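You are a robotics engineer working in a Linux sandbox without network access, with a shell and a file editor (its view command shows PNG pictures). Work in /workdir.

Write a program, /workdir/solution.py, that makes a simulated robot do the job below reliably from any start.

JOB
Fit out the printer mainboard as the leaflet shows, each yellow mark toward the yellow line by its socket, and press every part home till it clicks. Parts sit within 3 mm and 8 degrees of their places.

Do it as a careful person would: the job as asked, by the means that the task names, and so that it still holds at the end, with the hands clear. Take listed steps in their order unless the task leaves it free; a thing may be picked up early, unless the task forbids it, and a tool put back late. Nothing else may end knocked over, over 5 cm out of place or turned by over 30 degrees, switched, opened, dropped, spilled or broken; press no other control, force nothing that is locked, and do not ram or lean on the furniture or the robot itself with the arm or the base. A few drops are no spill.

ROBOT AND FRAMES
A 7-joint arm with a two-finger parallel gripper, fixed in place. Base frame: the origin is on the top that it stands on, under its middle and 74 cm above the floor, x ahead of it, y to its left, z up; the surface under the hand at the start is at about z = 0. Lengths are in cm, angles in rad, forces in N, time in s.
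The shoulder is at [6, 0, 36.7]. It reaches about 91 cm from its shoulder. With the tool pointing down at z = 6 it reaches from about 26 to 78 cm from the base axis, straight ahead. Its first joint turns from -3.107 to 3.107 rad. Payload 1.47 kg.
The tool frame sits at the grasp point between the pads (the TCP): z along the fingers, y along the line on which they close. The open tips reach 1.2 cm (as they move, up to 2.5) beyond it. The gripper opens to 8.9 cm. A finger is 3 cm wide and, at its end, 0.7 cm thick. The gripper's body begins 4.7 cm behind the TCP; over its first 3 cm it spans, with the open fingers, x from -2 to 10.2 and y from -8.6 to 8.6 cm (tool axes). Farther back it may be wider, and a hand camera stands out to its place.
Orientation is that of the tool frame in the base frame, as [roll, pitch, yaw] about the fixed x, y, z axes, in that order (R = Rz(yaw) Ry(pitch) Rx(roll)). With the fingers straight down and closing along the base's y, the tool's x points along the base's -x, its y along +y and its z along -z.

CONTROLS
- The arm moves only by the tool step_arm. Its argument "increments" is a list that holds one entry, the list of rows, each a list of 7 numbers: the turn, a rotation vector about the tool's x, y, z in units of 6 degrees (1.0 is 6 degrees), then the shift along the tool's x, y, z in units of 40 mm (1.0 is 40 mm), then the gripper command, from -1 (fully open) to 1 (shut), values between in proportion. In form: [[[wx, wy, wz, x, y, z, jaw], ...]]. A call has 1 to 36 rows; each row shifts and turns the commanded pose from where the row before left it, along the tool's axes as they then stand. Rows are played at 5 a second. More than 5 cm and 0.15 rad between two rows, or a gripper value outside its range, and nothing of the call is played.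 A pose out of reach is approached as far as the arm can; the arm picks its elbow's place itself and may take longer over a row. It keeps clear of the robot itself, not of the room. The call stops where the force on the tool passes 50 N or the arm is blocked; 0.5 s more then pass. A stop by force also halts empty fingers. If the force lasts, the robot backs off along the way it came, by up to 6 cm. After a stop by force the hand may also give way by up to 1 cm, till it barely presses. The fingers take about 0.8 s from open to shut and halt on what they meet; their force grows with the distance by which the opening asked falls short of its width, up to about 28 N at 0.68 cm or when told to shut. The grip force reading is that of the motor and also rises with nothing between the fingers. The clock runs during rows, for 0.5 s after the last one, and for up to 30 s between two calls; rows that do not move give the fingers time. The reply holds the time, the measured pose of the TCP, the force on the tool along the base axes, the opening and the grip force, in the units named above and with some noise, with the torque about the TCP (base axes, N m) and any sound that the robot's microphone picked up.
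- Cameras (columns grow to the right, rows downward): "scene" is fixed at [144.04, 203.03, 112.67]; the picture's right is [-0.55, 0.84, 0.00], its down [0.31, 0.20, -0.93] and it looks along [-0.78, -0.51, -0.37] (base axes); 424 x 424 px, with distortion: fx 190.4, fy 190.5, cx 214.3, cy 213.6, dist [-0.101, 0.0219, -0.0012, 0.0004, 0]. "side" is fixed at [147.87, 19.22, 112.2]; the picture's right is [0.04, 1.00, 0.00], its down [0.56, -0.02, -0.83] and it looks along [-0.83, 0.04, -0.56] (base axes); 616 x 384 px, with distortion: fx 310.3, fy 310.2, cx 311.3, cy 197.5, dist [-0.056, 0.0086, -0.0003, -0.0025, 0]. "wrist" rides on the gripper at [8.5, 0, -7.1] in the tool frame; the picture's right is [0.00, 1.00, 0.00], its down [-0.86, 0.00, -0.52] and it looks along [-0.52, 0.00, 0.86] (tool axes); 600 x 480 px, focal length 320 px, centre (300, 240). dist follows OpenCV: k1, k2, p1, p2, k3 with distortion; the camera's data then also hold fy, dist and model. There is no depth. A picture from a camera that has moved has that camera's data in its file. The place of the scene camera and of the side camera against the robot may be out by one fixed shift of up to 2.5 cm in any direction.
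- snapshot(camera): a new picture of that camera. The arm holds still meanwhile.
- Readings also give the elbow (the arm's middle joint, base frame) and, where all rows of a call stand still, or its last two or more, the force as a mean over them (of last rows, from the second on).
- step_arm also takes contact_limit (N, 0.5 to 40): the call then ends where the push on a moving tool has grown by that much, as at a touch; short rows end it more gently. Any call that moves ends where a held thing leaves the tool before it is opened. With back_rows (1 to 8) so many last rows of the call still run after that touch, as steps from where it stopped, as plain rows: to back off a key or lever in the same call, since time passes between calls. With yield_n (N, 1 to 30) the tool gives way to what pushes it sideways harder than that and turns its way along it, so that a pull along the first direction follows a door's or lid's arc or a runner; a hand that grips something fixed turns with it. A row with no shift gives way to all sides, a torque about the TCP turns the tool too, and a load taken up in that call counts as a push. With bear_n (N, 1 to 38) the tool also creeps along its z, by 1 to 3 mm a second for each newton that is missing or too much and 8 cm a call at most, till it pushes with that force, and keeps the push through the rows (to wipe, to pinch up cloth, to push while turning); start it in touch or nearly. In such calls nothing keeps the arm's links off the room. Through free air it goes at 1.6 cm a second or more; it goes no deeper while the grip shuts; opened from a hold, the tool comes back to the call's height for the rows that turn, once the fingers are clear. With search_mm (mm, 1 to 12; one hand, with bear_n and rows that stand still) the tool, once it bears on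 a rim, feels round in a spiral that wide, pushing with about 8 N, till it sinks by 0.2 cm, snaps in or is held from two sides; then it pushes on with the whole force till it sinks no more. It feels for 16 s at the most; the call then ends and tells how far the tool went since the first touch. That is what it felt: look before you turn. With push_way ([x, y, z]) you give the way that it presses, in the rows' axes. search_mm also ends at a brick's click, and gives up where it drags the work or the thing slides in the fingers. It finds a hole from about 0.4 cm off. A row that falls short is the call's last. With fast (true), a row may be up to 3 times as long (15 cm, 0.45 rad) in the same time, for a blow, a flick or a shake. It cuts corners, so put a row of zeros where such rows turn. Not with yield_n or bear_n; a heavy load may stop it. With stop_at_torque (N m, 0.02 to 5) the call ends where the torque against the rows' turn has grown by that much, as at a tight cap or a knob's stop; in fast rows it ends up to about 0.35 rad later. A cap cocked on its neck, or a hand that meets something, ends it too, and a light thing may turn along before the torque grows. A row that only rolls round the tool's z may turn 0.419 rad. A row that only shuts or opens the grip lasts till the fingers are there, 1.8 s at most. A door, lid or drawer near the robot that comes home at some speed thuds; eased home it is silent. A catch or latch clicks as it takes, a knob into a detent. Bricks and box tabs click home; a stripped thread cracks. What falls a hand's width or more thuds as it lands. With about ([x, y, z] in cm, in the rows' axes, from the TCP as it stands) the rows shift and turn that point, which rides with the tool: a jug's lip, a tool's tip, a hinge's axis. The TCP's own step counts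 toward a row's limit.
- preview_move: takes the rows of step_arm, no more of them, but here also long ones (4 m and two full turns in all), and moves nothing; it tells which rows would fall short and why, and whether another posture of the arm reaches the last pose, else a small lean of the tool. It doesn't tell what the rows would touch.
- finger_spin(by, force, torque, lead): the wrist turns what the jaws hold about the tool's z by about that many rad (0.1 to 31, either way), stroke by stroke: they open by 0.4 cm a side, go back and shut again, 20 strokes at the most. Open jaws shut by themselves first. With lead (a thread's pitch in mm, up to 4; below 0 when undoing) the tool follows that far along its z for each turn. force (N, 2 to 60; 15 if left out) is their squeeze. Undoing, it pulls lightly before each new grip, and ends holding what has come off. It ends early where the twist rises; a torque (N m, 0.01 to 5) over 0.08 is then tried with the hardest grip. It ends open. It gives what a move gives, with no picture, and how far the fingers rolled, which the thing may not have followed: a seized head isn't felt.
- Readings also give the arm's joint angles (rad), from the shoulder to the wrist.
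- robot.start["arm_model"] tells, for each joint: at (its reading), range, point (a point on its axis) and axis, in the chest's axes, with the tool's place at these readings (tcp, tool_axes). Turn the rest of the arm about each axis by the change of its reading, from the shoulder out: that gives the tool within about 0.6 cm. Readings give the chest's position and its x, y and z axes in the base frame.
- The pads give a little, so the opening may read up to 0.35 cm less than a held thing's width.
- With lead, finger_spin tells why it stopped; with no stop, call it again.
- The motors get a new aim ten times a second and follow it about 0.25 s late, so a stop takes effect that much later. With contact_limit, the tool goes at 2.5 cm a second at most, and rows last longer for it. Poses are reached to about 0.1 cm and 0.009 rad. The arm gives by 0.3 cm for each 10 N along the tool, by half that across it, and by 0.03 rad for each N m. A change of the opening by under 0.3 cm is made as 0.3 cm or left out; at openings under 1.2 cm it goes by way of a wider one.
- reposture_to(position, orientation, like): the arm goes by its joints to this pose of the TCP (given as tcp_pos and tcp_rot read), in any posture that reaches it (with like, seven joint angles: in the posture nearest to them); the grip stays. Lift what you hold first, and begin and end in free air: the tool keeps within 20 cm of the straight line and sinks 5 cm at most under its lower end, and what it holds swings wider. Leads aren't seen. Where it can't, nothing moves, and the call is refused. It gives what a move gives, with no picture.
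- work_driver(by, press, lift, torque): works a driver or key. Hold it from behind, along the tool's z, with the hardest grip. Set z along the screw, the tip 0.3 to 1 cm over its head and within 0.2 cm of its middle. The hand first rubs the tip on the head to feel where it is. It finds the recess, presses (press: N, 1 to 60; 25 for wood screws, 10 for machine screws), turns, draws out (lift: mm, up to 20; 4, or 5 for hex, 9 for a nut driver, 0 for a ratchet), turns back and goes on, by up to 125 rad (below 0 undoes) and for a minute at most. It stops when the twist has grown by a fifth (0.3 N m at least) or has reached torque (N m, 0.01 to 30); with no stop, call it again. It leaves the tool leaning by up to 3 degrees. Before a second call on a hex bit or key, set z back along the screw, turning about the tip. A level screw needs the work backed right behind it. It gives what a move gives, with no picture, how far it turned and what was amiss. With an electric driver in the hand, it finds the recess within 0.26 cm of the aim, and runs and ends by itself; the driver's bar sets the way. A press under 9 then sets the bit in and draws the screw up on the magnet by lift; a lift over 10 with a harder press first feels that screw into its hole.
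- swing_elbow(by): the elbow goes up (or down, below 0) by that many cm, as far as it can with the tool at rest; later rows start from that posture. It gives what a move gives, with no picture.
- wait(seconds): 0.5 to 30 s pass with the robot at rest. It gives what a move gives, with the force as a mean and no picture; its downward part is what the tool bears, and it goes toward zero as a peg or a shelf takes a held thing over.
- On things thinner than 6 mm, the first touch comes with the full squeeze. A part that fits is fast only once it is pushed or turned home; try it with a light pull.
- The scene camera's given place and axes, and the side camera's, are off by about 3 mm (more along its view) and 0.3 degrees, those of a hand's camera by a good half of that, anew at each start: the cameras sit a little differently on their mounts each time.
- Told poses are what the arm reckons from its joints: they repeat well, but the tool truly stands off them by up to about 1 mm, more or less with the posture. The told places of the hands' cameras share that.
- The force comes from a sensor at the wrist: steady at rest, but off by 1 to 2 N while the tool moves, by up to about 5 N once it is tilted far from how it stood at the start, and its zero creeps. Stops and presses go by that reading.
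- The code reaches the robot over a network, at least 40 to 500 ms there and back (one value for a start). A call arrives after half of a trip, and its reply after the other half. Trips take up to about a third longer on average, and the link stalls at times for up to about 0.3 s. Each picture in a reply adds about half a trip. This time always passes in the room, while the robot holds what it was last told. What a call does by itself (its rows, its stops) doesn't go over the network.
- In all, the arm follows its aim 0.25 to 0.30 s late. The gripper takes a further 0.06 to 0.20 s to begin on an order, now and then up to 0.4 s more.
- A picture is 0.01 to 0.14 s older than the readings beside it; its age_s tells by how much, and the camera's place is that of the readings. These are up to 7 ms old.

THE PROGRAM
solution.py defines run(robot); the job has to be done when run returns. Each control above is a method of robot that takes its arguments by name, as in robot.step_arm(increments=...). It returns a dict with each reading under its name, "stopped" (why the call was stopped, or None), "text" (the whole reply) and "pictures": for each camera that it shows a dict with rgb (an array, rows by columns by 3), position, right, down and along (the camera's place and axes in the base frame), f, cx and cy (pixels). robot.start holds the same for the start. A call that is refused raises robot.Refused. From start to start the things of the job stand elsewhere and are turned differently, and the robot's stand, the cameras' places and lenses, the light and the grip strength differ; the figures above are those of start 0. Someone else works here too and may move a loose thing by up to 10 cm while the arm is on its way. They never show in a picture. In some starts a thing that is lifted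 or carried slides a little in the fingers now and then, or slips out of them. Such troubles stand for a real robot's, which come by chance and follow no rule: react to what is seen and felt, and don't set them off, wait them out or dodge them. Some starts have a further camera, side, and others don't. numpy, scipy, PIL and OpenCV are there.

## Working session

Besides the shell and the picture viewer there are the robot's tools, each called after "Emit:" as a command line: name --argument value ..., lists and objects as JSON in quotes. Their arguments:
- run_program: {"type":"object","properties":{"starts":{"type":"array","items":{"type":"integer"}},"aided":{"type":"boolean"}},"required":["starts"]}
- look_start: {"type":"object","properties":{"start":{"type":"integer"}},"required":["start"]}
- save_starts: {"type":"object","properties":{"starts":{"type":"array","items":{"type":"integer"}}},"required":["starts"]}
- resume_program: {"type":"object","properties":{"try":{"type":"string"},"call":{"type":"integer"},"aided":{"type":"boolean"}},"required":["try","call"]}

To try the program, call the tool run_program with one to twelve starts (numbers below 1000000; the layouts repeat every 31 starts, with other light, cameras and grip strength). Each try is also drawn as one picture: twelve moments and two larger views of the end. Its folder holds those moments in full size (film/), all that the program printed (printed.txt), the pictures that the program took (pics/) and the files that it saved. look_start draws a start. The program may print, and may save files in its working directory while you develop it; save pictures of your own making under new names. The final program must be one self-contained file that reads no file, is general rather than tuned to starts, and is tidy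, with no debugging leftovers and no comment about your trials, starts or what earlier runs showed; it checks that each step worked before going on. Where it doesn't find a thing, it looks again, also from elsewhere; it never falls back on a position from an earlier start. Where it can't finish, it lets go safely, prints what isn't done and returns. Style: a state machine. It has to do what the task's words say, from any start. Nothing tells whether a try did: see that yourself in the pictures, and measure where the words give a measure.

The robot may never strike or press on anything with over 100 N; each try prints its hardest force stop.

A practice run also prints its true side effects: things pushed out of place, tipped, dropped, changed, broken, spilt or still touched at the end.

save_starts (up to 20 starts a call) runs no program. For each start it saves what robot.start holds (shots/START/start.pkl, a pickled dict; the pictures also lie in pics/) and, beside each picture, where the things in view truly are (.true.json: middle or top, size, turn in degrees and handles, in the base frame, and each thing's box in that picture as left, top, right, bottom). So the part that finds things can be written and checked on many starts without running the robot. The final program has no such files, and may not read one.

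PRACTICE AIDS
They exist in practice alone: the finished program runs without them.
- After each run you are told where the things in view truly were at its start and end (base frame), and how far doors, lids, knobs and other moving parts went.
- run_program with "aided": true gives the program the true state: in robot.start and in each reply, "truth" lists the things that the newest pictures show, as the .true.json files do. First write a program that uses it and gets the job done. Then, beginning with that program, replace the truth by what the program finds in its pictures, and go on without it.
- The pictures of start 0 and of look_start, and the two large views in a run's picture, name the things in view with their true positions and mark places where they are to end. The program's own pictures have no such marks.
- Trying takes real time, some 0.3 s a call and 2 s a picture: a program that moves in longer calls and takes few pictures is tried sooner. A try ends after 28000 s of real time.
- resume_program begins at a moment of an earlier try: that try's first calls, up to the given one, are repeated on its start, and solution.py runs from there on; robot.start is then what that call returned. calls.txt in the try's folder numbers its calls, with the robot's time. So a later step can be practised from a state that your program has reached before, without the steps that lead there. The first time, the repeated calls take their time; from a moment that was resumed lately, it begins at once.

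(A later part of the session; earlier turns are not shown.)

```bash
cd /workdir && cat src/d_arm.py src/e_plan.py
```

```text
# ---------------------------------------------------------------- the arm

class Blocked(Exception):
    """The arm did not get to where it was sent."""


class NoWay(Blocked):
    """The robot refused a move."""


class Slipped(Exception):
    """The held part has left the fingers."""


class KitMoved(Exception):
    """The kit is no longer where it was last seen."""


def pointing_down(position, yaw):
    """The tool pointing straight down, with its x axis, the camera's side, at that yaw."""
    return level(*position, yaw) @ pose(turn=(np.pi, 0, 0))


class Kinematics:
    """The arm's chain of joints."""

    SPARE = np.array([0.1, 0.1, 0.1, 0.04, 0.1, 0.1, 0.12])

    def __init__(self, start):
        model = start["arm_model"]
        chest = pose(start["chest position"], np.transpose(start["chest axes"]))
        self.zero, self.limits = np.array(model["at"]), np.array(model["range"])
        self.pivots, self.axes = apply(chest, model["point"]), unit(model["axis"] @ chest[:3, :3].T)
        self.tool = chest @ pose(model["tcp"], Rotation.from_matrix(np.transpose(model["tool_axes"])).as_matrix())
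        self.shoulder = self.pivots[1]

    def azimuth(self, point):
        return np.arctan2(point[1] - self.shoulder[1], point[0] - self.shoulder[0])

    def inward(self, point):
        return unit((self.shoulder - point) * (1, 1, 0))

    def forward(self, joints):
        """The tool's pose, and the joints' pivots and axes."""
        T, pivots, axes = np.eye(4), [], []
        turns = Rotation.from_rotvec(self.axes * (joints - self.zero)[:, None]).as_matrix()
        for pivot, axis, R in zip(self.pivots, self.axes, turns):
            pivots.append(apply(T, pivot))
            axes.append(T[:3, :3] @ axis)
            T = T @ pose(pivot - R @ pivot, R)
        return T @ self.tool, np.array(pivots), np.array(axes)

    def posture(self, target, near=None):
        """Joint angles, elbow up or near those given, that reach a pose with room to spare; else None."""
        bearing = self.azimuth(apply(target, (0, 0, -20)))
        roll = wrap(bearing - np.arctan2(target[0, 1], -target[1, 1]))
        joints = np.array([bearing, 0, 0, 2.0, 0, 1.14, roll] if near is None else near)
        ease = np.array([1, 1, 0.3, 1, 1, 1, 1])
        for _ in range(40):
            tool, pivots, axes = self.forward(joints)
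            error = np.r_[(target[:3, 3] - tool[:3, 3]) / 30, twist(target @ inverse(tool))[3:]]
            slopes = np.vstack([np.cross(axes, tool[:3, 3] - pivots).T / 30, axes.T])
            if np.linalg.norm(error) < 1e-3:
                joints[6] = wrap(joints[6])
                roomy = ((self.limits[:, 0] + self.SPARE < joints) & (joints < self.limits[:, 1] - self.SPARE)).all()
                return joints if roomy and np.linalg.svd(slopes)[1][-1] > 0.07 else None
            slopes *= ease
            step = ease * (slopes.T @ np.linalg.solve(slopes @ slopes.T + 2e-3 * np.eye(6), error))
            joints += step / max(1, np.abs(step).max() / 0.3)
        return None

    def underside(self, joints):
        """Points under and beside the forearm and the wrist."""
        pivots = self.forward(joints)[1]
        spine = np.vstack([np.linspace(pivots[3], pivots[5], 6), pivots[6]])
        ring = [(4.5 * np.cos(a), 4.5 * np.sin(a), -4) for a in circle(8)] + [(0, 0, -6)]
        return (spine[:, None] + ring).reshape(-1, 3)


class Arm:
    """Moves the robot and keeps its readings. aim is the commanded pose, tool the measured one."""

    def __init__(self, robot):
        self.robot, self.kinematics = robot, Kinematics(robot.start)
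        self.jaw, self.held_width = -1.0, None
        self.clicked = self.popped = False      # whether a part was heard going home, or coming out
        self.read(robot.start)
        self.aim = self.tool

    def read(self, reply):
        self.tool = pose(reply["tcp_pos"], Rotation.from_euler("xyz", reply["tcp_rot"]).as_matrix())
        self.joints, self.force = np.array(reply["joint angles"]), np.array(reply["contact_force"])
        self.opening = reply["opening"]
        heard = str(reply.get("heard"))
        self.clicked = (self.clicked or "snap" in heard) and "pop" not in heard
        self.popped |= "pop" in heard

    def call(self, control, target, pressing=False, **arguments):
        """Runs a control that leads to target; tells whether it ran to its end."""
        try:
            reply = control(**arguments)
        except self.robot.Refused as refusal:
            raise NoWay(str(refusal)) from refusal
        self.read(reply)
        lag = twist(inverse(target) @ self.tool)
        if reply["stopped"] or any("out of reach" in name for name in reply):
            self.aim = self.tool
        elif pressing:
            self.aim = target
        else:
            share = 1 if np.linalg.norm(lag[:3]) > 0.25 else 0.3
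            self.aim = target @ pose(share * lag[:3], share * lag[3:])
        if self.held_width and (self.opening < 0.6 * self.held_width or "left" in str(reply["stopped"])):
            self.held_width = None
            raise Slipped
        return not reply["stopped"] and (pressing or np.linalg.norm(lag[:3]) < 0.6)

    def glide(self, *targets, stride=3.0, **options):
        """Goes through poses on straight lines, stride cm a row; tells whether it got there."""
        rows, reached = [], [self.aim]
        for target in targets:
            start = reached[-1]
            shift, turn = np.split(twist(inverse(start) @ target), 2)
            count = int(max(np.linalg.norm(shift) / stride, np.linalg.norm(turn) / 0.14)) + 1
            for share in np.arange(1, count + 1) / count:
                reached.append(start @ pose(share * shift, share * turn))
                step = twist(inverse(reached[-2]) @ reached[-1])
                rows.append([*(step[3:] / np.radians(6)).tolist(), *(step[:3] / 4).tolist(), self.jaw])
        if len(rows) > 36:
            return (self.call(self.robot.step_arm, reached[36], increments=[rows[:36]], **options)
                    and self.glide(*reached[37:], stride=stride, **options))
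        return self.call(self.robot.step_arm, reached[-1], increments=[rows], **options)

    def go(self, *targets, **options):
        if not self.glide(*targets, **options):
            raise Blocked("a move fell short")

    def swing(self, target, joints, halvings=2):
        """Goes to a pose by the joints. Where the robot finds no way, it goes in stages, or row by row."""
        angles = Rotation.from_matrix(target[:3, :3]).as_euler("xyz")
        try:
            if not self.call(self.robot.reposture_to, target, position=target[:3, 3].tolist(),
                             orientation=angles.tolist(), like=joints.tolist()):
                raise Blocked("a swing fell short")
        except NoWay:
            stages = np.linspace(self.joints, joints, 5)
            poses = [self.kinematics.forward(stage)[0] for stage in stages]
            if halvings:
                self.swing(poses[2], stages[2], halvings - 1)
                self.swing(target, joints, halvings - 1)
            else:
                self.go(*poses[1:-1], target)

    def settle(self):
        self.call(self.robot.wait, self.aim, pressing=True, seconds=0.5)

    def set_opening(self, opening, wait=True):
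        self.jaw, self.held_width = float(np.clip(1 - opening / 4.44, -1, 1)), None
        if wait:
            self.call(self.robot.step_arm, self.aim, pressing=True, increments=[[[0.0] * 6 + [self.jaw]]])


# ---------------------------------------------------------------- planning a grasp

class Terrain:
    """How high things stand at each spot of the table."""

    CELL, CORNER, SIZE = 0.1, np.array([-30, -90]), (1900, 1400)
    ROBOT_STAND = Shape([box("black", 0, 4, 27, 34, 0, 10), box("black", -10, 17, 8, 8, 0, 120)])

    def __init__(self, scene):
        self.leaflets = [inverse(T @ inverse(LEANING)) for shape, T in scene if shape is LEAFLET]
        blocks = [apply(T, shape.corners) for shape, T in scene if shape is not LEAFLET] + [self.ROBOT_STAND.corners]
        self.fine = np.zeros(self.SIZE, np.float32)
        for corners in sorted(np.vstack(blocks), key=lambda corners: corners[:, 2].max()):
            hull = cv2.convexHull(((corners[:, :2] - self.CORNER) / self.CELL * 16).astype(np.int32))
            cv2.fillConvexPoly(self.fine, hull, corners[:, 2].max(), shift=4)
        self.fine = cv2.morphologyEx(self.fine, cv2.MORPH_CLOSE, np.ones((3, 3)))
        self.coarse = cv2.dilate(self.fine, np.ones((21, 21)))

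    def height(self, points, coarse=False, berth=0.0):
        """The height under points, or the greatest within 1 cm; berth widens the leaflet."""
        x, y = np.moveaxis(np.rint((points[..., :2] - self.CORNER) / self.CELL).astype(int), -1, 0)
        height = (self.coarse if coarse else self.fine)[y.clip(0, self.SIZE[0] - 1), x.clip(0, self.SIZE[1] - 1)]
        for leaflet in self.leaflets:
            along, behind, _ = np.moveaxis(apply(leaflet, points), -1, 0)
            slope = (behind + coarse + berth) * LEANING[2, 1] / LEANING[1, 1]
            height = np.maximum(height, slope.clip(0, 27) * (np.abs(along) < LEAFLET.high[0] + coarse + berth))
        return height

    def clearance(self, points, coarse=False, berth=0.0):
        """The least height of a set of points over what lies under them."""
        return (points[..., 2] - self.height(points, coarse, berth)).min(-1)


# A finger's outside: across it, out from its pad and back from its tip. Then the hand behind it.
FINGER = np.vstack([grid(np.linspace(-1.5, 1.5, 9), (0, 0.37, 0.75), [0]),
                    grid((-1.5, 1.5), (0, 0.45, 0.9), (-0.35, -0.7, -1.1)),
                    grid((-1.5, 1.5), (0, 0.6, 1.15), (-1.6, -2.2, -3)),
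                    grid(np.linspace(-1, 1, 5), [1.15], [-1.6])])
KNUCKLE = np.vstack([grid((-1, 1), [1], [-4]), grid((-1, 1), [3], [-5.5])])
HAND = np.vstack([grid(np.arange(-2, 10.1, 2), np.arange(-4, 4.1, 2), [-4.7]),
                  grid((-2, 0, 2), (-7, -6, 6, 7), [-4.7]),
                  grid((-4, 4), (-4, -2, 0, 2, 4), (-7.7, -10, -12, -15))])


def both_fingers(points, openings):
    """Points of a finger for both sides in the tool frame, at one opening or several."""
    openings = np.asarray(openings, float)
    shift = np.stack([0 * openings, openings / 2, fingertip(openings)], -1)
    points = points + shift[..., None, :]
    return np.concatenate([points, points * (1, -1, 1)], -2)


# The tool's attitudes in a part's frame: closing along one of its axes, leaning about that axis.
ATTITUDES = np.array([
    (pose(turn=closing) @ pose(turn=(np.pi, 0, 0)) @ pose(turn=(0, lean, 0)))[:3, :3]
    for closing in [(0, 0, yaw) for yaw in circle(4)] + [(side * np.pi / 2, 0, 0) for side in SIDES]
    for lean in circle(48)])


@lru_cache(None)
def holds(kind, attitude):
    """The ways to hold a part in one attitude: TCP positions along the tool's axes, widths, costs."""
    R = ATTITUDES[attitude]
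    points, normals, _, areas = kind.shape.surface
    (x, y, z), facing = (points @ R).T, normals @ R[:, 1]
    areas = areas * (points[:, 2] > -0.01)
    middle = np.multiply(kind.crown, (1, 1, 0.5)) @ R[:, 0]
    tips = np.arange(z.min() + 0.2, z.max() + 0.3, 0.06)[:, None]
    found = []
    for aside in np.arange(-2, 2.1, 0.2):
        off = np.abs(x - middle - aside)
        between, touched = (off < 1.6) & (z < tips + 0.06), (off < 1.4) & (z < tips - 0.08)
        faces = [np.where(between, side * y, -9).max(1, keepdims=True) for side in SIDES]
        area = np.min([(touched & (side * facing > 0.985) & (side * y > face - 0.07)) @ areas
                       for side, face in zip(SIDES, faces)], 0)
        width = (faces[0] + faces[1]).clip(0, 7)
        cost = 0.6 / np.sqrt(area + 1e-6) + 0.15 * abs(aside) + 0.05 * (tips.max() - tips[:, 0])
        found.append(np.column_stack([middle + aside + 0 * tips, (faces[0] - faces[1]) / 2,
                                      tips - fingertip(width), width, cost])[area > 0.1])
    found = np.vstack(found)
    return found[:, :3], found[:, 3], found[:, 4]


def tilted(kind, angles, most):
    """A part's attitudes when it is tilted by those degrees, about its x axis by most at the most."""
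    turns = {(0, angle, 0) for angle in angles}
    if kind.turns <= 2:
        turns |= {turn for a in angles for turn in ((0, -a, 0), (min(a, most), 0, 0), (-min(a, most), 0, 0))}
    return [pose(turn=np.radians(turn)) for turn in sorted(turns)]


@dataclass
class Goal:
    """A pose to bring a part to, in the kit's frame."""
    place: np.ndarray
    what: str               # "socket", "foam" or "flat"
    cost: float = 0.0


@dataclass
class Move:
    """One grasp that takes a part to a goal."""
    goal: Goal
    spin: np.ndarray        # which of its like-looking turns the part is taken to have
    grasp: np.ndarray       # the tool in the part's frame
    width: float
    gaps: tuple             # how much wider the fingers open to take it and to let it go
    fall: float             # how far over the goal it has to be let go
    cost: float
    rough: bool = False     # whether the part may turn as the fingers shut
    retried: bool = False


class Planner:
    """Finds a grasp that the arm reaches, and that has room, both at a part and at its goal."""

    LEAST_ROOM = {"socket": 0.2, "foam": -0.2, "flat": -0.5}

    def __init__(self, kinematics, terrain, kit, shunned):
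        self.kinematics, self.terrain, self.kit, self.shunned = kinematics, terrain, kit, shunned
        self.strains, self.ratings = {}, {}

    def strain(self, tool):
        """How awkward a tool pose, and the way down to it, is for the arm; inf if out of reach."""
        key = (*tool[:3, 3].round(0), *tool[:3, :3].round(2).flat)
        if key not in self.strains:
            self.strains[key] = np.inf
            low = self.kinematics.posture(tool)
            high = None if low is None else self.kinematics.posture(raised(tool, 8))
            if (high is not None and np.abs(high - low).max() < 1
                    and self.terrain.clearance(self.kinematics.underside(low)) > 1):
                self.strains[key] = 0.02 * low[6] ** 2 + 0.05 * low[4] ** 2 + 0.3 * low[2] ** 2
        return self.strains[key] + sum(1.0 for other in self.shunned if distance(tool, other) < 2
                                       and np.abs(tool[:3, :3] - other[:3, :3]).max() < 0.1)

    def room(self, frame, positions, openings):
        """The hand's clearance for several holds of a part; frame has the tool's axes."""
        fingers = apply(frame, positions[:, None] + both_fingers(FINGER, openings))
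        bulk = np.concatenate([positions[:, None] + both_fingers(KNUCKLE, openings), positions[:, None] + HAND], 1)
        return np.minimum(self.terrain.clearance(fingers), self.terrain.clearance(apply(frame, bulk), True) - 0.6)

    def rate(self, kind, place, attitude, least):
        """For each hold of a part at a place: its cost, the fingers' gap and the hand's clearance."""
        key = kind, place.tobytes(), attitude, least
        if key not in self.ratings:
            frame = self.kit @ place @ pose(turn=ATTITUDES[attitude])
            positions, widths, _ = holds(kind, attitude)
            self.ratings[key] = None
            narrow = self.room(frame, positions, widths + 0.7)
            if (narrow > least).any():
                # The fingers are also tried shut too far, so that they pinch nothing else.
                shut, wide = (self.room(frame, positions, widths + gap) for gap in (-0.4, 1.2))
                room = np.minimum(shut, narrow)
                strain = self.strain(frame @ pose(positions[narrow > least].mean(0)))
                costs = np.where(room > least, strain + 0.2 * (wide <= least) + (0.2 - room).clip(0), np.inf)
                if np.isfinite(costs).any():
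                    self.ratings[key] = costs, np.where(wide > least, 1.0, 0.6), room
        return self.ratings[key]

    def plan(self, kind, place, goals):
        """The cheapest move of a part from its place on the kit to one of the goals, or None."""
        options, best = [], None
        for spin, goal in product([level(0, 0, 0, yaw) for yaw in circle(kind.turns)], goals):
            rises = np.array([T[2, :3] @ ATTITUDES for T in (place @ spin, goal.place)])
            leans = np.arccos(-rises[..., 2].clip(-1, 1))
            costs = goal.cost + (leans ** 2 + 0.3 * leans + rises[..., 1] ** 2).sum(0)
            suits = ((leans < 1.35) & (rises[..., 0] > -0.8) & (np.abs(rises[..., 1]) < 0.7)).all(0)
            suits &= (leans[1] < 0.42) | (goal.what != "socket")
            suits[48:] &= kind.turns <= 2
            options += [(costs[attitude], spin, goal, attitude) for attitude in np.flatnonzero(suits)]
        for cost, spin, goal, attitude in sorted(options, key=lambda option: option[0]):
            if best and cost + 0.5 > best.cost:
                break
            take = self.rate(kind, place @ spin, attitude, 0.04)
            put = take and self.rate(kind, goal.place, attitude, self.LEAST_ROOM[goal.what])
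            if not put:
                continue
            positions, widths, costs = holds(kind, attitude)
            falls = (0.05 - put[2]).clip(0)
            costs = costs + cost + take[0] + put[0] + falls
            k = costs.argmin()
            if costs[k] < (best.cost if best else np.inf):
                grasp = pose(turn=ATTITUDES[attitude]) @ pose(positions[k])
                best = Move(goal, spin, grasp, widths[k], (take[1][k], put[1][k]), falls[k], costs[k])
        return best

    def flat_goals(self, shape, place, attitudes):
        """Poses on the clearest spots of the wood, or where the part lies, if that is clear."""
        spots = np.vstack([place[:3, 3], grid(np.arange(-28.0, 29), np.arange(-7.0, 7), [0])])
        radii = np.arange(0, 5.1, 0.25)
        rings = np.array([[(r * np.cos(a), r * np.sin(a), 0) for a in circle(24)] for r in radii])
        heights = self.terrain.height(apply(self.kit, spots[:, None, None] + rings))
        even = (np.abs(heights - heights[:, :1]) < 0.15).all(2)
        clear = radii[even.cumprod(1).sum(1) - 1]
        goals, chosen = [], []
        for k in np.argsort(-clear, kind="stable"):
            if clear[k] < shape.radius or len(chosen) == 3:
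                break
            if all(np.linalg.norm(spots[k] - other) > 6 for other in chosen):
                chosen.append(spots[k])
                floor = WOOD_TOP if heights[k, 0, 0] > 0.7 else 0.0
                for yaw, attitude in product(circle(12), attitudes):
                    T = level(*spots[k, :2], 0, yaw) @ attitude @ pose(-shape.centre)
                    T = raised(T, floor - apply(T, shape.surface[0])[:, 2].min())
                    goals.append(Goal(T, "flat", 0.1 * (5 - clear[k]) + 0.005 * distance(T, place) + 2 * tilt(T)))
        return goals

    def rescue(self, part):
        """Takes a part out of a tight spot, gripping it any way round, as if it were a box."""
        moves = []
        for yaw in circle(24)[:6]:
            frame = level(*part.place[:3, 3], yaw)
            inside = inverse(frame) @ part.place
            points = apply(inside, part.kind.shape.surface[0])
            low, high = points.min(0), points.max(0)
            inside = pose(-np.r_[(low + high)[:2] / 2, low[2]]) @ inside
            length, width, height = high - low
            lump = replace(part.kind, shape=Shape([box("mixed", 0, 0, length, width, 0, height)]),
                           crown=(0, 0, height), turns=1)
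            place = part.place @ inverse(inside)
            move = self.plan(lump, place, self.flat_goals(lump.shape, place, [np.eye(4)]))
            if move:
                goal = Goal(move.goal.place @ inside, "flat")
                moves.append(replace(move, goal=goal, grasp=inverse(inside) @ move.grasp, rough=True))
        return min(moves, key=lambda move: move.cost, default=None)

    def next_move(self, part):
        """Straight to the socket if it can be done; else stands the part up, or lays it out for that."""
        kind, place = part.kind, part.place
        standing = self.flat_goals(kind.shape, place, tilted(kind, kind.rights, 22)) or [
            Goal(foam @ level(0, 0, 0, yaw), "foam") for foam in part.foams for yaw in circle(2)]
        move = self.plan(kind, place, [Goal(part.socket, "socket")]) or self.plan(kind, place, standing)
        if move:
            return move
        lying = self.flat_goals(kind.shape, place, tilted(kind, kind.lies, 180))
        for _ in range(12):
            move = self.plan(kind, place, lying)
            if not move or self.plan(kind, move.goal.place, standing):
                break
            lying = [goal for goal in lying if goal is not move.goal]
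        return move or self.rescue(part)
```

Emit:
run_program --starts '[8,12,13,11,14,16,17,18,20,21,22,23]' --aided true

```text
start 8: the program ran to its end; ended at 783 s after 528 calls; force stops 0; side effects: none; picture: runs/017_start8/film.png
truly, at the start (base frame, cm): plug-in relay middle [62.8, -32.5, 3.0], turned -180.0 degrees; red fuse middle [62.8, -18.5, 2.8], turned -180.0 degrees; blue fuse middle [62.8, -25.5, 2.8], turned -90.0 degrees; purple processor module middle [57.0, -29.4, 2.7], turned -90.0 degrees; green terminal plug middle [68.6, -32.5, 3.0], turned -180.0 degrees; green terminal plug middle [68.6, -25.5, 3.0], turned -90.0 degrees; green terminal plug middle [68.6, -18.4, 3.0], turned -180.0 degrees; screen module middle [22.0, -18.5, 2.6], turned -180.0 degrees
truly, at the end (base frame, cm): stepper driver middle [35.0, -28.6, 3.9], turned -180.0 degrees; stepper driver middle [43.4, -28.6, 3.9], turned 180.0 degrees; stepper driver middle [32.2, -28.6, 3.9], turned -180.0 degrees; stepper driver middle [37.8, -28.6, 3.9], turned 180.0 degrees; stepper driver middle [40.6, -28.6, 3.9], turned 180.0 degrees; plug-in relay middle [46.8, -28.4, 3.9], turned -180.0 degrees; red fuse middle [46.8, -24.0, 3.7], turned -180.0 degrees; blue fuse middle [46.8, -19.6, 3.7], turned 180.0 degrees; purple processor module middle [40.8, -24.0, 3.7], turned 180.0 degrees; teal radio module middle [33.6, -24.0, 3.6], turned 180.0 degrees; green terminal plug middle [50.4, -24.1, 3.9], turned 180.0 degrees; green terminal plug middle [50.4, -19.6, 4.0], turned -180.0 degrees; green terminal plug middle [50.4, -28.4, 3.9], turned -179.0 degrees; screen module middle [40.2, -19.4, 3.6], turned 180.0 degrees; menu wheel middle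 [33.2, -19.6, 4.0], turned -165.0 degrees; printer mainboard middle [41.0, -24.0, 2.8], turned 180.0 degrees
truly, parts that move: brown mailer left inner wall turns from 90 (shut) to 0 (open) degrees: 0 at the start, 0 to 0 on the way, 0 at the end
All parts are pressed home.

start 12: the program ran to its end; ended at 815 s after 439 calls; force stops 0; side effects: none; picture: runs/017_start12/film.png
truly, at the start (base frame, cm): stepper driver middle [58.3, 26.5, 2.9], turned 45.0 degrees; stepper driver middle [62.4, 30.6, 2.9], turned 45.0 degrees; stepper driver middle [67.4, 25.7, 2.9], turned -45.0 degrees; stepper driver middle [71.5, 29.8, 2.9], turned 45.0 degrees; plug-in relay middle [31.6, -0.2, 3.0], turned 45.0 degrees; red fuse middle [41.5, -10.1, 2.8], turned 45.0 degrees; blue fuse middle [36.6, -5.1, 2.8], turned 135.0 degrees; purple processor module middle [37.9, 1.7, 2.7], turned 135.0 degrees; teal radio module middle [63.3, 21.6, 2.6], turned 45.0 degrees; green terminal plug middle [27.5, -4.3, 3.0], turned 45.0 degrees; green terminal plug middle [32.5, -9.3, 3.0], turned 135.0 degrees; green terminal plug middle [37.4, -14.2, 3.0], turned 45.0 degrees; screen module middle [70.3, 18.8, 2.6], turned 45.0 degrees; menu wheel middle [75.9, 17.1, 0.8], turned -15.0 degrees; mainboard leaflet middle [34.2, 26.5, 13.3], turned 45.0 degrees; printer mainboard middle [53.0, 9.2, 2.8], turned 45.0 degrees
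truly, at the end (base frame, cm): stepper driver middle [50.1, 12.7, 3.9], turned 45.0 degrees; stepper driver middle [48.1, 10.7, 3.9], turned 45.0 degrees; stepper driver middle [52.1, 14.7, 3.9], turned 45.0 degrees; stepper driver middle [54.0, 16.7, 3.9], turned 45.0 degrees; stepper driver middle [56.0, 18.6, 3.9], turned 45.0 degrees; plug-in relay middle [45.9, 8.2, 3.9], turned 45.0 degrees; red fuse middle [49.0, 5.0, 3.7], turned 45.0 degrees; blue fuse middle [52.1, 1.9, 3.8], turned 45.0 degrees; purple processor module middle [53.2, 9.3, 3.8], turned 45.0 degrees; teal radio module middle [58.3, 14.4, 3.6], turned 46.0 degrees; green terminal plug middle [43.3, 5.6, 3.9], turned 45.0 degrees; green terminal plug middle [46.4, 2.5, 3.9], turned 45.0 degrees; green terminal plug middle [49.5, -0.6, 3.9], turned 45.0 degrees; screen module middle [56.9, 6.5, 3.6], turned 45.0 degrees; menu wheel middle [61.7, 11.6, 4.0], turned 81.0 degrees; printer mainboard middle [53.0, 9.2, 2.8], turned 45.0 degrees
truly, parts that move: brown mailer back wall turns from 90 (shut) to 0 (open) degrees: -0 at the start, -0 to -0 on the way, -0 at the end; brown mailer lid turns from 90 (shut) to 0 (open) degrees: -0 at the start, -0 to -0 on the way, -0 at the end; brown mailer front wall turns from 90 (shut) to 0 (open) degrees: 0 at the start, 0 to 0 on the way, 0 at the end; brown mailer left inner wall turns from 90 (shut) to 0 (open) degrees: 0 at the start, 0 to 0 on the way, 0 at the end
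All parts are pressed home.

start 13: the program ran to its end; ended at 463 s after 283 calls; force stops 0; side effects: none; picture: runs/017_start13/film.png
truly, at the start (base frame, cm): plug-in relay middle [62.8, -27.5, 3.0], turned -180.0 degrees; red fuse middle [62.8, -13.5, 2.8], turned -180.0 degrees; blue fuse middle [62.8, -20.5, 2.8], turned -90.0 degrees; purple processor module middle [57.0, -24.4, 2.7], turned -90.0 degrees; green terminal plug middle [68.6, -27.5, 3.0], turned -180.0 degrees; green terminal plug middle [68.6, -20.5, 3.0], turned -90.0 degrees; green terminal plug middle [68.6, -13.4, 3.0], turned -180.0 degrees; printer mainboard middle [41.0, -19.0, 2.8], turned -180.0 degrees; mainboard kit board middle [41.0, -20.5, 1.3], turned -180.0 degrees
truly, at the end (base frame, cm): stepper driver middle [37.8, -23.6, 3.9], turned 180.0 degrees; stepper driver middle [43.4, -23.6, 3.9], turned -180.0 degrees; stepper driver middle [35.0, -23.6, 3.9], turned 180.0 degrees; stepper driver middle [40.6, -23.6, 3.9], turned 180.0 degrees; stepper driver middle [32.2, -23.6, 3.9], turned 180.0 degrees; plug-in relay middle [46.8, -23.4, 3.9], turned -180.0 degrees; red fuse middle [46.8, -19.0, 3.7], turned 180.0 degrees; blue fuse middle [46.8, -14.6, 3.7], turned 180.0 degrees; purple processor module middle [40.8, -19.0, 3.7], turned 180.0 degrees; teal radio module middle [33.6, -19.0, 3.6], turned 180.0 degrees; green terminal plug middle [68.6, -27.5, 3.0], turned -180.0 degrees; green terminal plug middle [68.6, -20.5, 3.0], turned -90.0 degrees; green terminal plug middle [68.6, -13.4, 3.0], turned -180.0 degrees; screen module middle [22.0, -13.5, 2.6], turned -180.0 degrees; printer mainboard middle [41.0, -19.0, 2.8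], turned 180.0 degrees; mainboard kit board middle [41.0, -20.5, 1.3], turned -180.0 degrees
truly, parts that move: brown mailer front wall turns from 90 (shut) to 0 (open) degrees: 0 at the start, 0 to 0 on the way, 0 at the end
Not done: menu wheel, screen module, terminal plug, terminal plug, terminal plug

start 11: the program ran to its end; ended at 693 s after 475 calls; force stops 0; side effects: none; picture: runs/017_start11/film.png
truly, at the start (base frame, cm): stepper driver middle [60.0, -22.5, 2.9], turned 0.0 degrees; stepper driver middle [65.8, -22.5, 2.9], turned 0.0 degrees; stepper driver middle [71.6, -22.5, 2.9], turned 90.0 degrees; stepper driver middle [65.8, -29.5, 2.9], turned -90.0 degrees; stepper driver middle [71.6, -29.5, 2.9], turned 0.0 degrees; plug-in relay middle [22.2, -22.5, 3.0], turned 0.0 degrees; red fuse middle [22.2, -36.5, 2.8], turned 0.0 degrees; blue fuse middle [22.2, -29.5, 2.8], turned 90.0 degrees; purple processor module middle [28.0, -25.5, 2.7], turned 90.0 degrees; teal radio module middle [60.0, -29.5, 2.6], turned 0.0 degrees; green terminal plug middle [16.4, -22.5, 3.0], turned 0.0 degrees; green terminal plug middle [16.4, -29.5, 3.0], turned 90.0 degrees; green terminal plug middle [16.4, -36.5, 3.0], turned 0.0 degrees; screen module middle [63.0, -36.5, 2.6], turned 0.0 degrees; menu wheel middle [64.9, -45.6, 0.8], turned -61.0 degrees
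truly, at the end (base frame, cm): stepper driver middle [44.4, -26.4, 3.9], turned 0.0 degrees; stepper driver middle [41.6, -26.4, 3.9], turned 0.0 degrees; stepper driver middle [47.2, -26.4, 3.9], turned 0.0 degrees; stepper driver middle [50.0, -26.4, 3.9], turned 0.0 degrees; stepper driver middle [52.8, -26.4, 3.9], turned 0.0 degrees; plug-in relay middle [38.2, -26.6, 3.9], turned 0.0 degrees; red fuse middle [38.2, -31.1, 3.7], turned 0.0 degrees; blue fuse middle [38.2, -35.4, 3.7], turned 0.0 degrees; purple processor module middle [44.1, -31.0, 3.7], turned 0.0 degrees; teal radio module middle [51.4, -31.0, 3.6], turned 0.0 degrees; green terminal plug middle [34.6, -26.6, 3.9], turned 0.0 degrees; green terminal plug middle [34.6, -31.1, 3.9], turned 0.0 degrees; green terminal plug middle [34.6, -35.5, 3.9], turned 0.0 degrees; screen module middle [44.8, -35.6, 3.6], turned 0.0 degrees; menu wheel middle [51.8, -35.4, 4.0], turned -11.0 degrees; printer mainboard middle [44.0, -31.0, 2.8], turned 0.0 degrees
truly, parts that move: brown mailer front wall turns from 90 (shut) to 0 (open) degrees: 0 at the start, 0 to 0 on the way, 0 at the end
All parts are pressed home.

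start 14: the program ran to its end; ended at 625 s after 436 calls; force stops 0; side effects: none; picture: runs/017_start14/film.png
truly, at the start (base frame, cm): stepper driver middle [30.0, -37.5, 2.9], turned -180.0 degrees; stepper driver middle [24.2, -37.5, 2.9], turned -180.0 degrees; stepper driver middle [18.4, -37.5, 2.9], turned -90.0 degrees; stepper driver middle [24.2, -30.5, 2.9], turned 90.0 degrees; stepper driver middle [18.4, -30.5, 2.9], turned -180.0 degrees; plug-in relay middle [67.8, -37.5, 3.0], turned -180.0 degrees; red fuse middle [67.8, -23.5, 2.8], turned -180.0 degrees; blue fuse middle [67.8, -30.5, 2.8], turned -90.0 degrees; purple processor module middle [62.0, -34.4, 2.7], turned -90.0 degrees; teal radio module middle [30.0, -30.5, 2.6], turned -180.0 degrees; green terminal plug middle [73.6, -37.5, 3.0], turned -180.0 degrees; green terminal plug middle [73.6, -30.5, 3.0], turned -90.0 degrees; green terminal plug middle [73.6, -23.4, 3.0], turned -180.0 degrees; screen module middle [27.0, -23.5, 2.6], turned -180.0 degrees; menu wheel middle [29.0, -18.4, 0.8], turned 46.0 degrees; printer mainboard middle [46.0, -29.0, 2.8], turned -180.0 degrees
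truly, at the end (base frame, cm): stepper driver middle [42.8, -33.6, 3.9], turned 180.0 degrees; stepper driver middle [45.6, -33.6, 3.9], turned 180.0 degrees; stepper driver middle [40.0, -33.6, 3.9], turned 179.0 degrees; stepper driver middle [37.2, -33.6, 3.9], turned 180.0 degrees; stepper driver middle [48.4, -33.6, 3.9], turned 180.0 degrees; plug-in relay middle [51.8, -33.4, 3.9], turned 180.0 degrees; red fuse middle [51.8, -29.0, 3.7], turned 180.0 degrees; blue fuse middle [51.8, -24.6, 3.7], turned 180.0 degrees; purple processor module middle [45.9, -29.0, 3.7], turned 180.0 degrees; teal radio module middle [38.6, -29.0, 3.6], turned 180.0 degrees; green terminal plug middle [55.4, -29.0, 3.9], turned -180.0 degrees; green terminal plug middle [55.4, -24.7, 3.9], turned 180.0 degrees; green terminal plug middle [55.4, -33.5, 3.9], turned -180.0 degrees; screen module middle [45.2, -24.4, 3.6], turned 180.0 degrees; menu wheel middle [38.2, -24.6, 4.0], turned -42.0 degrees; printer mainboard middle [46.0, -29.0, 2.8], turned 180.0 degrees
truly, parts that move: brown mailer front wall turns from 90 (shut) to 0 (open) degrees: 0 at the start, 0 to 0 on the way, 0 at the end; brown mailer left inner wall turns from 90 (shut) to 0 (open) degrees: 0 at the start, 0 to 0 on the way, 0 at the end
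All parts are pressed home.

start 16: the program ran to its end; ended at 703 s after 498 calls; force stops 0; side effects: none; picture: runs/017_start16/film.png
truly, at the start (base frame, cm): plug-in relay middle [62.8, -32.5, 3.0], turned -180.0 degrees; red fuse middle [62.8, -18.5, 2.8], turned -180.0 degrees; blue fuse middle [62.8, -25.5, 2.8], turned -90.0 degrees; purple processor module middle [57.0, -29.4, 2.7], turned -90.0 degrees; green terminal plug middle [68.6, -32.5, 3.0], turned -180.0 degrees; green terminal plug middle [68.6, -25.5, 3.0], turned -90.0 degrees; green terminal plug middle [68.6, -18.4, 3.0], turned -180.0 degrees; printer mainboard middle [41.0, -24.0, 2.8], turned -180.0 degrees; mainboard kit board middle [41.0, -25.5, 1.3], turned -180.0 degrees; mainboard leaflet middle [36.1, -49.6, 13.3], turned -177.0 degrees
truly, at the end (base frame, cm): stepper driver middle [35.0, -28.6, 3.9], turned 180.0 degrees; stepper driver middle [40.6, -28.6, 3.9], turned -180.0 degrees; stepper driver middle [32.2, -28.6, 3.9], turned 180.0 degrees; stepper driver middle [37.8, -28.6, 3.9], turned 180.0 degrees; stepper driver middle [43.4, -28.6, 3.9], turned -180.0 degrees; plug-in relay middle [46.8, -28.5, 3.9], turned -180.0 degrees; red fuse middle [46.8, -24.1, 3.7], turned -180.0 degrees; blue fuse middle [46.8, -19.7, 3.7], turned -180.0 degrees; purple processor module middle [40.9, -24.0, 3.8], turned 180.0 degrees; teal radio module middle [33.6, -24.0, 3.6], turned 180.0 degrees; green terminal plug middle [50.4, -19.7, 3.9], turned -180.0 degrees; green terminal plug middle [50.4, -24.1, 3.9], turned -180.0 degrees; green terminal plug middle [50.4, -28.5, 3.9], turned -180.0 degrees; screen module middle [40.2, -19.4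, 3.6], turned 180.0 degrees; menu wheel middle [33.2, -19.6, 4.0], turned 73.0 degrees; printer mainboard middle [41.0, -24.0, 2.8], turned 180.0 degrees
truly, parts that move: brown mailer right inner wall turns from 90 (shut) to 0 (open) degrees: 0 at the start, 0 to 0 on the way, 0 at the end; brown mailer right outer wall turns from 90 (shut) to 0 (open) degrees: -0 at the start, -0 to -0 on the way, -0 at the end; brown mailer back wall turns from 90 (shut) to 0 (open) degrees: -0 at the start, -0 to -0 on the way, -0 at the end; brown mailer lid turns from 90 (shut) to 0 (open) degrees: -0 at the start, -0 to -0 on the way, -0 at the end; brown mailer front wall turns from 90 (shut) to 0 (open) degrees: 0 at the start, 0 to 0 on the way, 0 at the end; brown mailer left outer wall turns from 90 (shut) to 0 (open) degrees: -0 at the start, -0 to -0 on the way, -0 at the end; brown mailer left inner wall turns from 90 (shut) to 0 (open) degrees: 0 at the start, 0 to 0 on the way, 0 at the end
All parts are pressed home.

start 17: the program ran to its end; ended at 591 s after 422 calls; force stops 0; side effects: none; picture: runs/017_start17/film.png
truly, at the start (base frame, cm): stepper driver middle [25.0, -32.5, 2.9], turned -180.0 degrees; stepper driver middle [19.2, -32.5, 2.9], turned -180.0 degrees; stepper driver middle [13.4, -32.5, 2.9], turned -90.0 degrees; stepper driver middle [19.2, -25.5, 2.9], turned 90.0 degrees; stepper driver middle [13.4, -25.5, 2.9], turned -180.0 degrees; plug-in relay middle [62.8, -32.5, 3.0], turned -180.0 degrees; blue fuse middle [62.8, -25.5, 2.8], turned -90.0 degrees; purple processor module middle [57.0, -29.4, 2.7], turned -90.0 degrees; teal radio module middle [25.0, -25.5, 2.6], turned -180.0 degrees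; green terminal plug middle [68.6, -32.5, 3.0], turned -180.0 degrees; green terminal plug middle [68.6, -25.5, 3.0], turned -90.0 degrees; screen module middle [22.0, -18.5, 2.6], turned -180.0 degrees; mainboard leaflet middle [39.4, -48.1, 13.3], turned 180.0 degrees; printer mainboard middle [41.0, -24.0, 2.8], turned -180.0 degrees; mainboard kit board middle [41.0, -25.5, 1.3], turned -180.0 degrees
truly, at the end (base frame, cm): stepper driver middle [32.2, -28.6, 3.9], turned 179.0 degrees; stepper driver middle [37.8, -28.6, 3.9], turned 180.0 degrees; stepper driver middle [35.0, -28.6, 3.9], turned 180.0 degrees; stepper driver middle [40.6, -28.6, 3.9], turned -180.0 degrees; stepper driver middle [43.4, -28.6, 3.9], turned 180.0 degrees; plug-in relay middle [46.8, -28.5, 3.9], turned 180.0 degrees; red fuse middle [46.8, -24.1, 3.7], turned 180.0 degrees; blue fuse middle [46.8, -19.6, 3.7], turned 180.0 degrees; purple processor module middle [40.9, -24.0, 3.7], turned 180.0 degrees; teal radio module middle [33.6, -24.0, 3.6], turned 180.0 degrees; green terminal plug middle [50.4, -19.7, 3.9], turned 180.0 degrees; green terminal plug middle [50.4, -24.1, 4.0], turned -180.0 degrees; green terminal plug middle [50.4, -28.4, 3.9], turned 180.0 degrees; screen module middle [40.2, -19.4, 3.6], turned 180.0 degrees; menu wheel middle [33.2, -19.6, 4.0], turned 154.0 degrees; printer mainboard middle [41.0, -24.0, 2.8], turned 180.0 degrees
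truly, parts that move: brown mailer front wall turns from 90 (shut) to 0 (open) degrees: 0 at the start, 0 to 0 on the way, 0 at the end
All parts are pressed home.

start 18: the program ran to its end; ended at 638 s after 440 calls; force stops 0; side effects: none; picture: runs/017_start18/film.png
truly, at the start (base frame, cm): red fuse middle [41.5, -10.1, 2.8], turned 45.0 degrees; teal radio module middle [63.3, 21.6, 2.6], turned 45.0 degrees; screen module middle [70.3, 18.8, 2.6], turned 45.0 degrees; menu wheel middle [71.2, 12.3, 0.8], turned 139.0 degrees; printer mainboard middle [53.0, 9.2, 2.8], turned 45.0 degrees; mainboard kit board middle [52.0, 10.3, 1.3], turned 45.0 degrees
truly, at the end (base frame, cm): stepper driver middle [50.1, 12.8, 3.9], turned 45.0 degrees; stepper driver middle [48.1, 10.8, 3.9], turned 45.0 degrees; stepper driver middle [52.1, 14.7, 3.9], turned 45.0 degrees; stepper driver middle [54.0, 16.7, 3.9], turned 45.0 degrees; stepper driver middle [56.0, 18.7, 3.9], turned 45.0 degrees; plug-in relay middle [45.9, 8.2, 3.9], turned 45.0 degrees; red fuse middle [49.0, 5.1, 3.7], turned 45.0 degrees; blue fuse middle [52.1, 2.0, 3.7], turned 45.0 degrees; purple processor module middle [53.2, 9.3, 3.7], turned 45.0 degrees; teal radio module middle [58.3, 14.5, 3.6], turned 45.0 degrees; green terminal plug middle [43.3, 5.6, 3.9], turned 45.0 degrees; green terminal plug middle [46.4, 2.5, 3.9], turned 45.0 degrees; green terminal plug middle [49.5, -0.5, 3.9], turned 45.0 degrees; screen module middle [56.9, 6.5, 3.6], turned 45.0 degrees; menu wheel middle [61.7, 11.6, 4.0], turned -132.0 degrees; printer mainboard middle [53.1, 9.2, 2.8], turned 45.0 degrees
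truly, parts that move: brown mailer front wall turns from 90 (shut) to 0 (open) degrees: 0 at the start, 0 to 0 on the way, 0 at the end
All parts are pressed home.

start 20: the program ran to its end; ended at 661 s after 465 calls; force stops 0; side effects: none; picture: runs/017_start20/film.png
truly, at the start (base frame, cm): stepper driver middle [30.0, -27.5, 2.9], turned -180.0 degrees; stepper driver middle [24.2, -27.5, 2.9], turned -180.0 degrees; stepper driver middle [18.4, -27.5, 2.9], turned -90.0 degrees; stepper driver middle [24.2, -20.5, 2.9], turned 90.0 degrees; stepper driver middle [18.4, -20.5, 2.9], turned -180.0 degrees; plug-in relay middle [67.8, -27.5, 3.0], turned -180.0 degrees; red fuse middle [67.8, -13.5, 2.8], turned -180.0 degrees; blue fuse middle [67.8, -20.5, 2.8], turned -90.0 degrees; purple processor module middle [62.0, -24.4, 2.7], turned -90.0 degrees; teal radio module middle [30.0, -20.5, 2.6], turned -180.0 degrees; green terminal plug middle [73.6, -27.5, 3.0], turned -180.0 degrees; green terminal plug middle [73.6, -20.5, 3.0], turned -90.0 degrees; green terminal plug middle [73.6, -13.4, 3.0], turned -180.0 degrees; screen module middle [27.0, -13.5, 2.6], turned -180.0 degrees; menu wheel middle [30.9, -6.1, 0.8], turned -4.0 degrees; mainboard leaflet middle [45.6, -45.1, 13.3], turned -175.0 degrees
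truly, at the end (base frame, cm): stepper driver middle [42.9, -23.6, 3.9], turned 180.0 degrees; stepper driver middle [40.1, -23.6, 3.9], turned 180.0 degrees; stepper driver middle [48.5, -23.6, 3.9], turned 180.0 degrees; stepper driver middle [37.3, -23.6, 3.9], turned -180.0 degrees; stepper driver middle [45.7, -23.6, 3.9], turned 180.0 degrees; plug-in relay middle [51.9, -23.4, 3.9], turned -180.0 degrees; red fuse middle [51.9, -19.0, 3.7], turned 179.0 degrees; blue fuse middle [51.9, -14.6, 3.7], turned 180.0 degrees; purple processor module middle [45.9, -19.0, 3.7], turned 180.0 degrees; teal radio module middle [38.7, -19.0, 3.6], turned -180.0 degrees; green terminal plug middle [55.5, -23.4, 3.9], turned 180.0 degrees; green terminal plug middle [55.5, -14.6, 3.9], turned 180.0 degrees; green terminal plug middle [55.5, -19.0, 3.9], turned 180.0 degrees; screen module middle [45.2, -14.4, 3.6], turned 180.0 degrees; menu wheel middle [38.3, -14.6, 4.0], turned -174.0 degrees; printer mainboard middle [46.1, -19.0, 2.8], turned -180.0 degrees
truly, parts that move: brown mailer right front ear turns from 90 (shut) to 0 (open) degrees: -0 at the start, -0 to -0 on the way, -0 at the end; brown mailer front wall turns from 90 (shut) to 0 (open) degrees: 0 at the start, 0 to 0 on the way, 0 at the end; brown mailer left front ear turns from 90 (shut) to 0 (open) degrees: -0 at the start, -0 to -0 on the way, -0 at the end
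All parts are pressed home.

start 21: the program ran to its end; ended at 583 s after 425 calls; force stops 0; side effects: none; picture: runs/017_start21/film.png
truly, at the start (base frame, cm): plug-in relay middle [62.8, -37.5, 3.0], turned -180.0 degrees; red fuse middle [62.8, -23.5, 2.8], turned -180.0 degrees; blue fuse middle [62.8, -30.5, 2.8], turned -90.0 degrees; purple processor module middle [57.0, -34.4, 2.7], turned -90.0 degrees; green terminal plug middle [68.6, -37.5, 3.0], turned -180.0 degrees; green terminal plug middle [68.6, -30.5, 3.0], turned -90.0 degrees; green terminal plug middle [68.6, -23.4, 3.0], turned -180.0 degrees; printer mainboard middle [41.0, -29.0, 2.8], turned -180.0 degrees; mainboard kit board middle [41.0, -30.5, 1.3], turned -180.0 degrees; mainboard leaflet middle [42.8, -52.9, 13.3], turned 179.0 degrees
truly, at the end (base frame, cm): stepper driver middle [40.7, -33.6, 3.9], turned 180.0 degrees; stepper driver middle [43.5, -33.6, 3.9], turned -180.0 degrees; stepper driver middle [35.1, -33.6, 3.9], turned -180.0 degrees; stepper driver middle [32.3, -33.6, 3.9], turned 180.0 degrees; stepper driver middle [37.9, -33.6, 3.9], turned -180.0 degrees; plug-in relay middle [46.9, -33.4, 3.9], turned -180.0 degrees; red fuse middle [46.9, -29.0, 3.7], turned 180.0 degrees; blue fuse middle [46.9, -24.6, 3.7], turned 180.0 degrees; purple processor module middle [40.9, -29.0, 3.7], turned 180.0 degrees; teal radio module middle [33.7, -29.0, 3.6], turned 180.0 degrees; green terminal plug middle [50.5, -24.6, 3.9], turned 180.0 degrees; green terminal plug middle [50.5, -29.0, 3.9], turned 180.0 degrees; green terminal plug middle [50.5, -33.4, 4.0], turned -180.0 degrees; screen module middle [40.3, -24.4, 3.6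], turned 180.0 degrees; menu wheel middle [33.3, -24.6, 4.0], turned -20.0 degrees; printer mainboard middle [41.1, -29.0, 2.8], turned -180.0 degrees
truly, parts that move: brown mailer right inner wall turns from 90 (shut) to 0 (open) degrees: 0 at the start, 0 to 0 on the way, 0 at the end; brown mailer right outer wall turns from 90 (shut) to 0 (open) degrees: -0 at the start, -0 to -0 on the way, -0 at the end; brown mailer front wall turns from 90 (shut) to 0 (open) degrees: 0 at the start, 0 to 0 on the way, 0 at the end; brown mailer left outer wall turns from 90 (shut) to 0 (open) degrees: -0 at the start, -0 to -0 on the way, -0 at the end; brown mailer left front ear turns from 90 (shut) to 0 (open) degrees: -0 at the start, -0 to -0 on the way, -0 at the end; brown mailer left inner wall turns from 90 (shut) to 0 (open) degrees: 0 at the start, 0 to 0 on the way, 0 at the end
All parts are pressed home.

start 22: the program ran to its end; ended at 599 s after 438 calls; force stops 0; side effects: none; picture: runs/017_start22/film.png
truly, at the start (base frame, cm): stepper driver middle [20.0, -37.5, 2.9], turned -180.0 degrees; stepper driver middle [14.2, -37.5, 2.9], turned -180.0 degrees; stepper driver middle [8.4, -37.5, 2.9], turned -90.0 degrees; stepper driver middle [14.2, -30.5, 2.9], turned 90.0 degrees; stepper driver middle [8.4, -30.5, 2.9], turned -180.0 degrees; plug-in relay middle [57.8, -37.5, 3.0], turned -180.0 degrees; red fuse middle [57.8, -23.5, 2.8], turned -180.0 degrees; blue fuse middle [57.8, -30.5, 2.8], turned -90.0 degrees; purple processor module middle [52.0, -34.4, 2.7], turned -90.0 degrees; teal radio module middle [20.0, -30.5, 2.6], turned -180.0 degrees; green terminal plug middle [63.6, -37.5, 3.0], turned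 -180.0 degrees; green terminal plug middle [63.6, -30.5, 3.0], turned -90.0 degrees; green terminal plug middle [63.6, -23.4, 3.0], turned -180.0 degrees; screen module middle [17.0, -23.5, 2.6], turned -180.0 degrees; menu wheel middle [18.3, -19.8, 2.2], turned 174.0 degrees; mainboard leaflet middle [33.2, -53.9, 13.3], turned -179.0 degrees
truly, at the end (base frame, cm): stepper driver middle [35.6, -33.6, 3.9], turned 180.0 degrees; stepper driver middle [38.4, -33.6, 3.9], turned -180.0 degrees; stepper driver middle [32.8, -33.6, 3.9], turned 180.0 degrees; stepper driver middle [30.0, -33.6, 3.9], turned -180.0 degrees; stepper driver middle [27.2, -33.6, 3.9], turned -180.0 degrees; plug-in relay middle [41.8, -33.4, 3.9], turned 180.0 degrees; red fuse middle [41.8, -29.0, 3.7], turned -180.0 degrees; blue fuse middle [41.8, -24.6, 3.7], turned 180.0 degrees; purple processor module middle [35.9, -29.0, 3.7], turned -180.0 degrees; teal radio module middle [28.6, -29.0, 3.6], turned 180.0 degrees; green terminal plug middle [45.4, -24.6, 3.9], turned -180.0 degrees; green terminal plug middle [45.4, -29.0, 3.9], turned 180.0 degrees; green terminal plug middle [45.4, -33.4, 3.9], turned -180.0 degrees; screen module middle [35.2, -24.4, 3.6], turned -180.0 degrees; menu wheel middle [28.2, -24.6, 4.0], turned 71.0 degrees; printer mainboard middle [36.0, -29.0, 2.8], turned 180.0 degrees
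truly, parts that move: brown mailer front wall turns from 90 (shut) to 0 (open) degrees: 0 at the start, 0 to 0 on the way, 0 at the end
All parts are pressed home.

start 23: the program ran to its end; ended at 722 s after 523 calls; force stops 0; side effects: none; picture: runs/017_start23/film.png
truly, at the start (base frame, cm): stepper driver middle [30.0, -32.5, 2.9], turned -180.0 degrees; stepper driver middle [24.2, -32.5, 2.9], turned -180.0 degrees; stepper driver middle [18.4, -32.5, 2.9], turned -90.0 degrees; stepper driver middle [24.2, -25.5, 2.9], turned 90.0 degrees; stepper driver middle [18.4, -25.5, 2.9], turned -180.0 degrees; plug-in relay middle [67.8, -32.5, 3.0], turned -180.0 degrees; red fuse middle [67.8, -18.5, 2.8], turned -180.0 degrees; blue fuse middle [67.8, -25.5, 2.8], turned -90.0 degrees; purple processor module middle [62.0, -29.4, 2.7], turned -90.0 degrees; teal radio module middle [30.0, -25.5, 2.6], turned -180.0 degrees; green terminal plug middle [73.6, -32.5, 3.0], turned -180.0 degrees; green terminal plug middle [73.6, -25.5, 3.0], turned -90.0 degrees; green terminal plug middle [73.6, -18.4, 3.0], turned -180.0 degrees; screen module middle [27.0, -18.5, 2.6], turned -180.0 degrees; menu wheel middle [18.7, -21.2, 2.2], turned -110.0 degrees; mainboard leaflet middle [43.4, -49.4, 13.3], turned -179.0 degrees
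truly, at the end (base frame, cm): stepper driver middle [40.0, -28.6, 3.9], turned -180.0 degrees; stepper driver middle [45.6, -28.6, 3.9], turned -180.0 degrees; stepper driver middle [37.2, -28.6, 3.9], turned 180.0 degrees; stepper driver middle [42.8, -28.6, 3.9], turned -180.0 degrees; stepper driver middle [48.4, -28.6, 3.9], turned -180.0 degrees; plug-in relay middle [51.8, -28.4, 3.9], turned 180.0 degrees; red fuse middle [51.8, -23.9, 3.7], turned -180.0 degrees; blue fuse middle [51.8, -19.6, 3.7], turned -180.0 degrees; purple processor module middle [45.9, -24.0, 3.7], turned -180.0 degrees; teal radio module middle [38.6, -24.0, 3.6], turned -180.0 degrees; green terminal plug middle [55.4, -24.0, 3.9], turned -180.0 degrees; green terminal plug middle [55.4, -19.6, 3.9], turned -180.0 degrees; green terminal plug middle [55.4, -28.4, 3.9], turned -180.0 degrees; screen module middle [45.2, -19.4, 3.6], turned -180.0 degrees; menu wheel middle [38.2, -19.6, 4.0], turned 130.0 degrees; printer mainboard middle [46.0, -24.0, 2.8], turned -180.0 degrees
truly, parts that move: brown mailer left inner wall turns from 90 (shut) to 0 (open) degrees: 0 at the start, 0 to 0 on the way, 0 at the end
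All parts are pressed home.
```

```bash
cd /workdir && python3 dev/sum.py runs/017_* 2>&1 | cut -c1-220 | head -120; tail -60 runs/017_start13/printed.txt | cut -c1-200
```

```text
11 t693 F30 All parts are pressed  10: L0 -.68 press *
12 t815 F26 All parts are pressed  
13 t462 F28 Not done: menu wheel,  10: L Blocked('no clear way' after_block L Blocked('no clear way' after_block L Blocked('no clear way' after_block L Blocked('no clear way' after_block L Blocked('no clear way' after_bl
14 t625 F27 All parts are pressed  
16 t703 F29 All parts are pressed  5: Slipped L97>flat L0 h-.19 * |11: h-.21 *
17 t591 F26 All parts are pressed  2: h0.20 * |3: h-.25 * |5: h0.12 *
18 t638 F27 All parts are pressed  
20 t661 F26 All parts are pressed  9: T[-.01 .01 .66]0 * |10: L111(WRONG 0 19.1) no plan L0 -.42 press *
21 t583 F24 All parts are pressed  
22 t599 F26 All parts are pressed  
23 t722 F24 All parts are pressed  0: T[0.03 .04 .24]0 RIM0.60 T[-.03 -.02 .24]1 * |12: Slipped L81 -.05 L21 *
8 t782 F27 All parts are pressed  10: L180>flat L90>flat L180>flat L90 *
Not done: menu wheel, screen module, terminal plug, terminal plug, terminal plug
```

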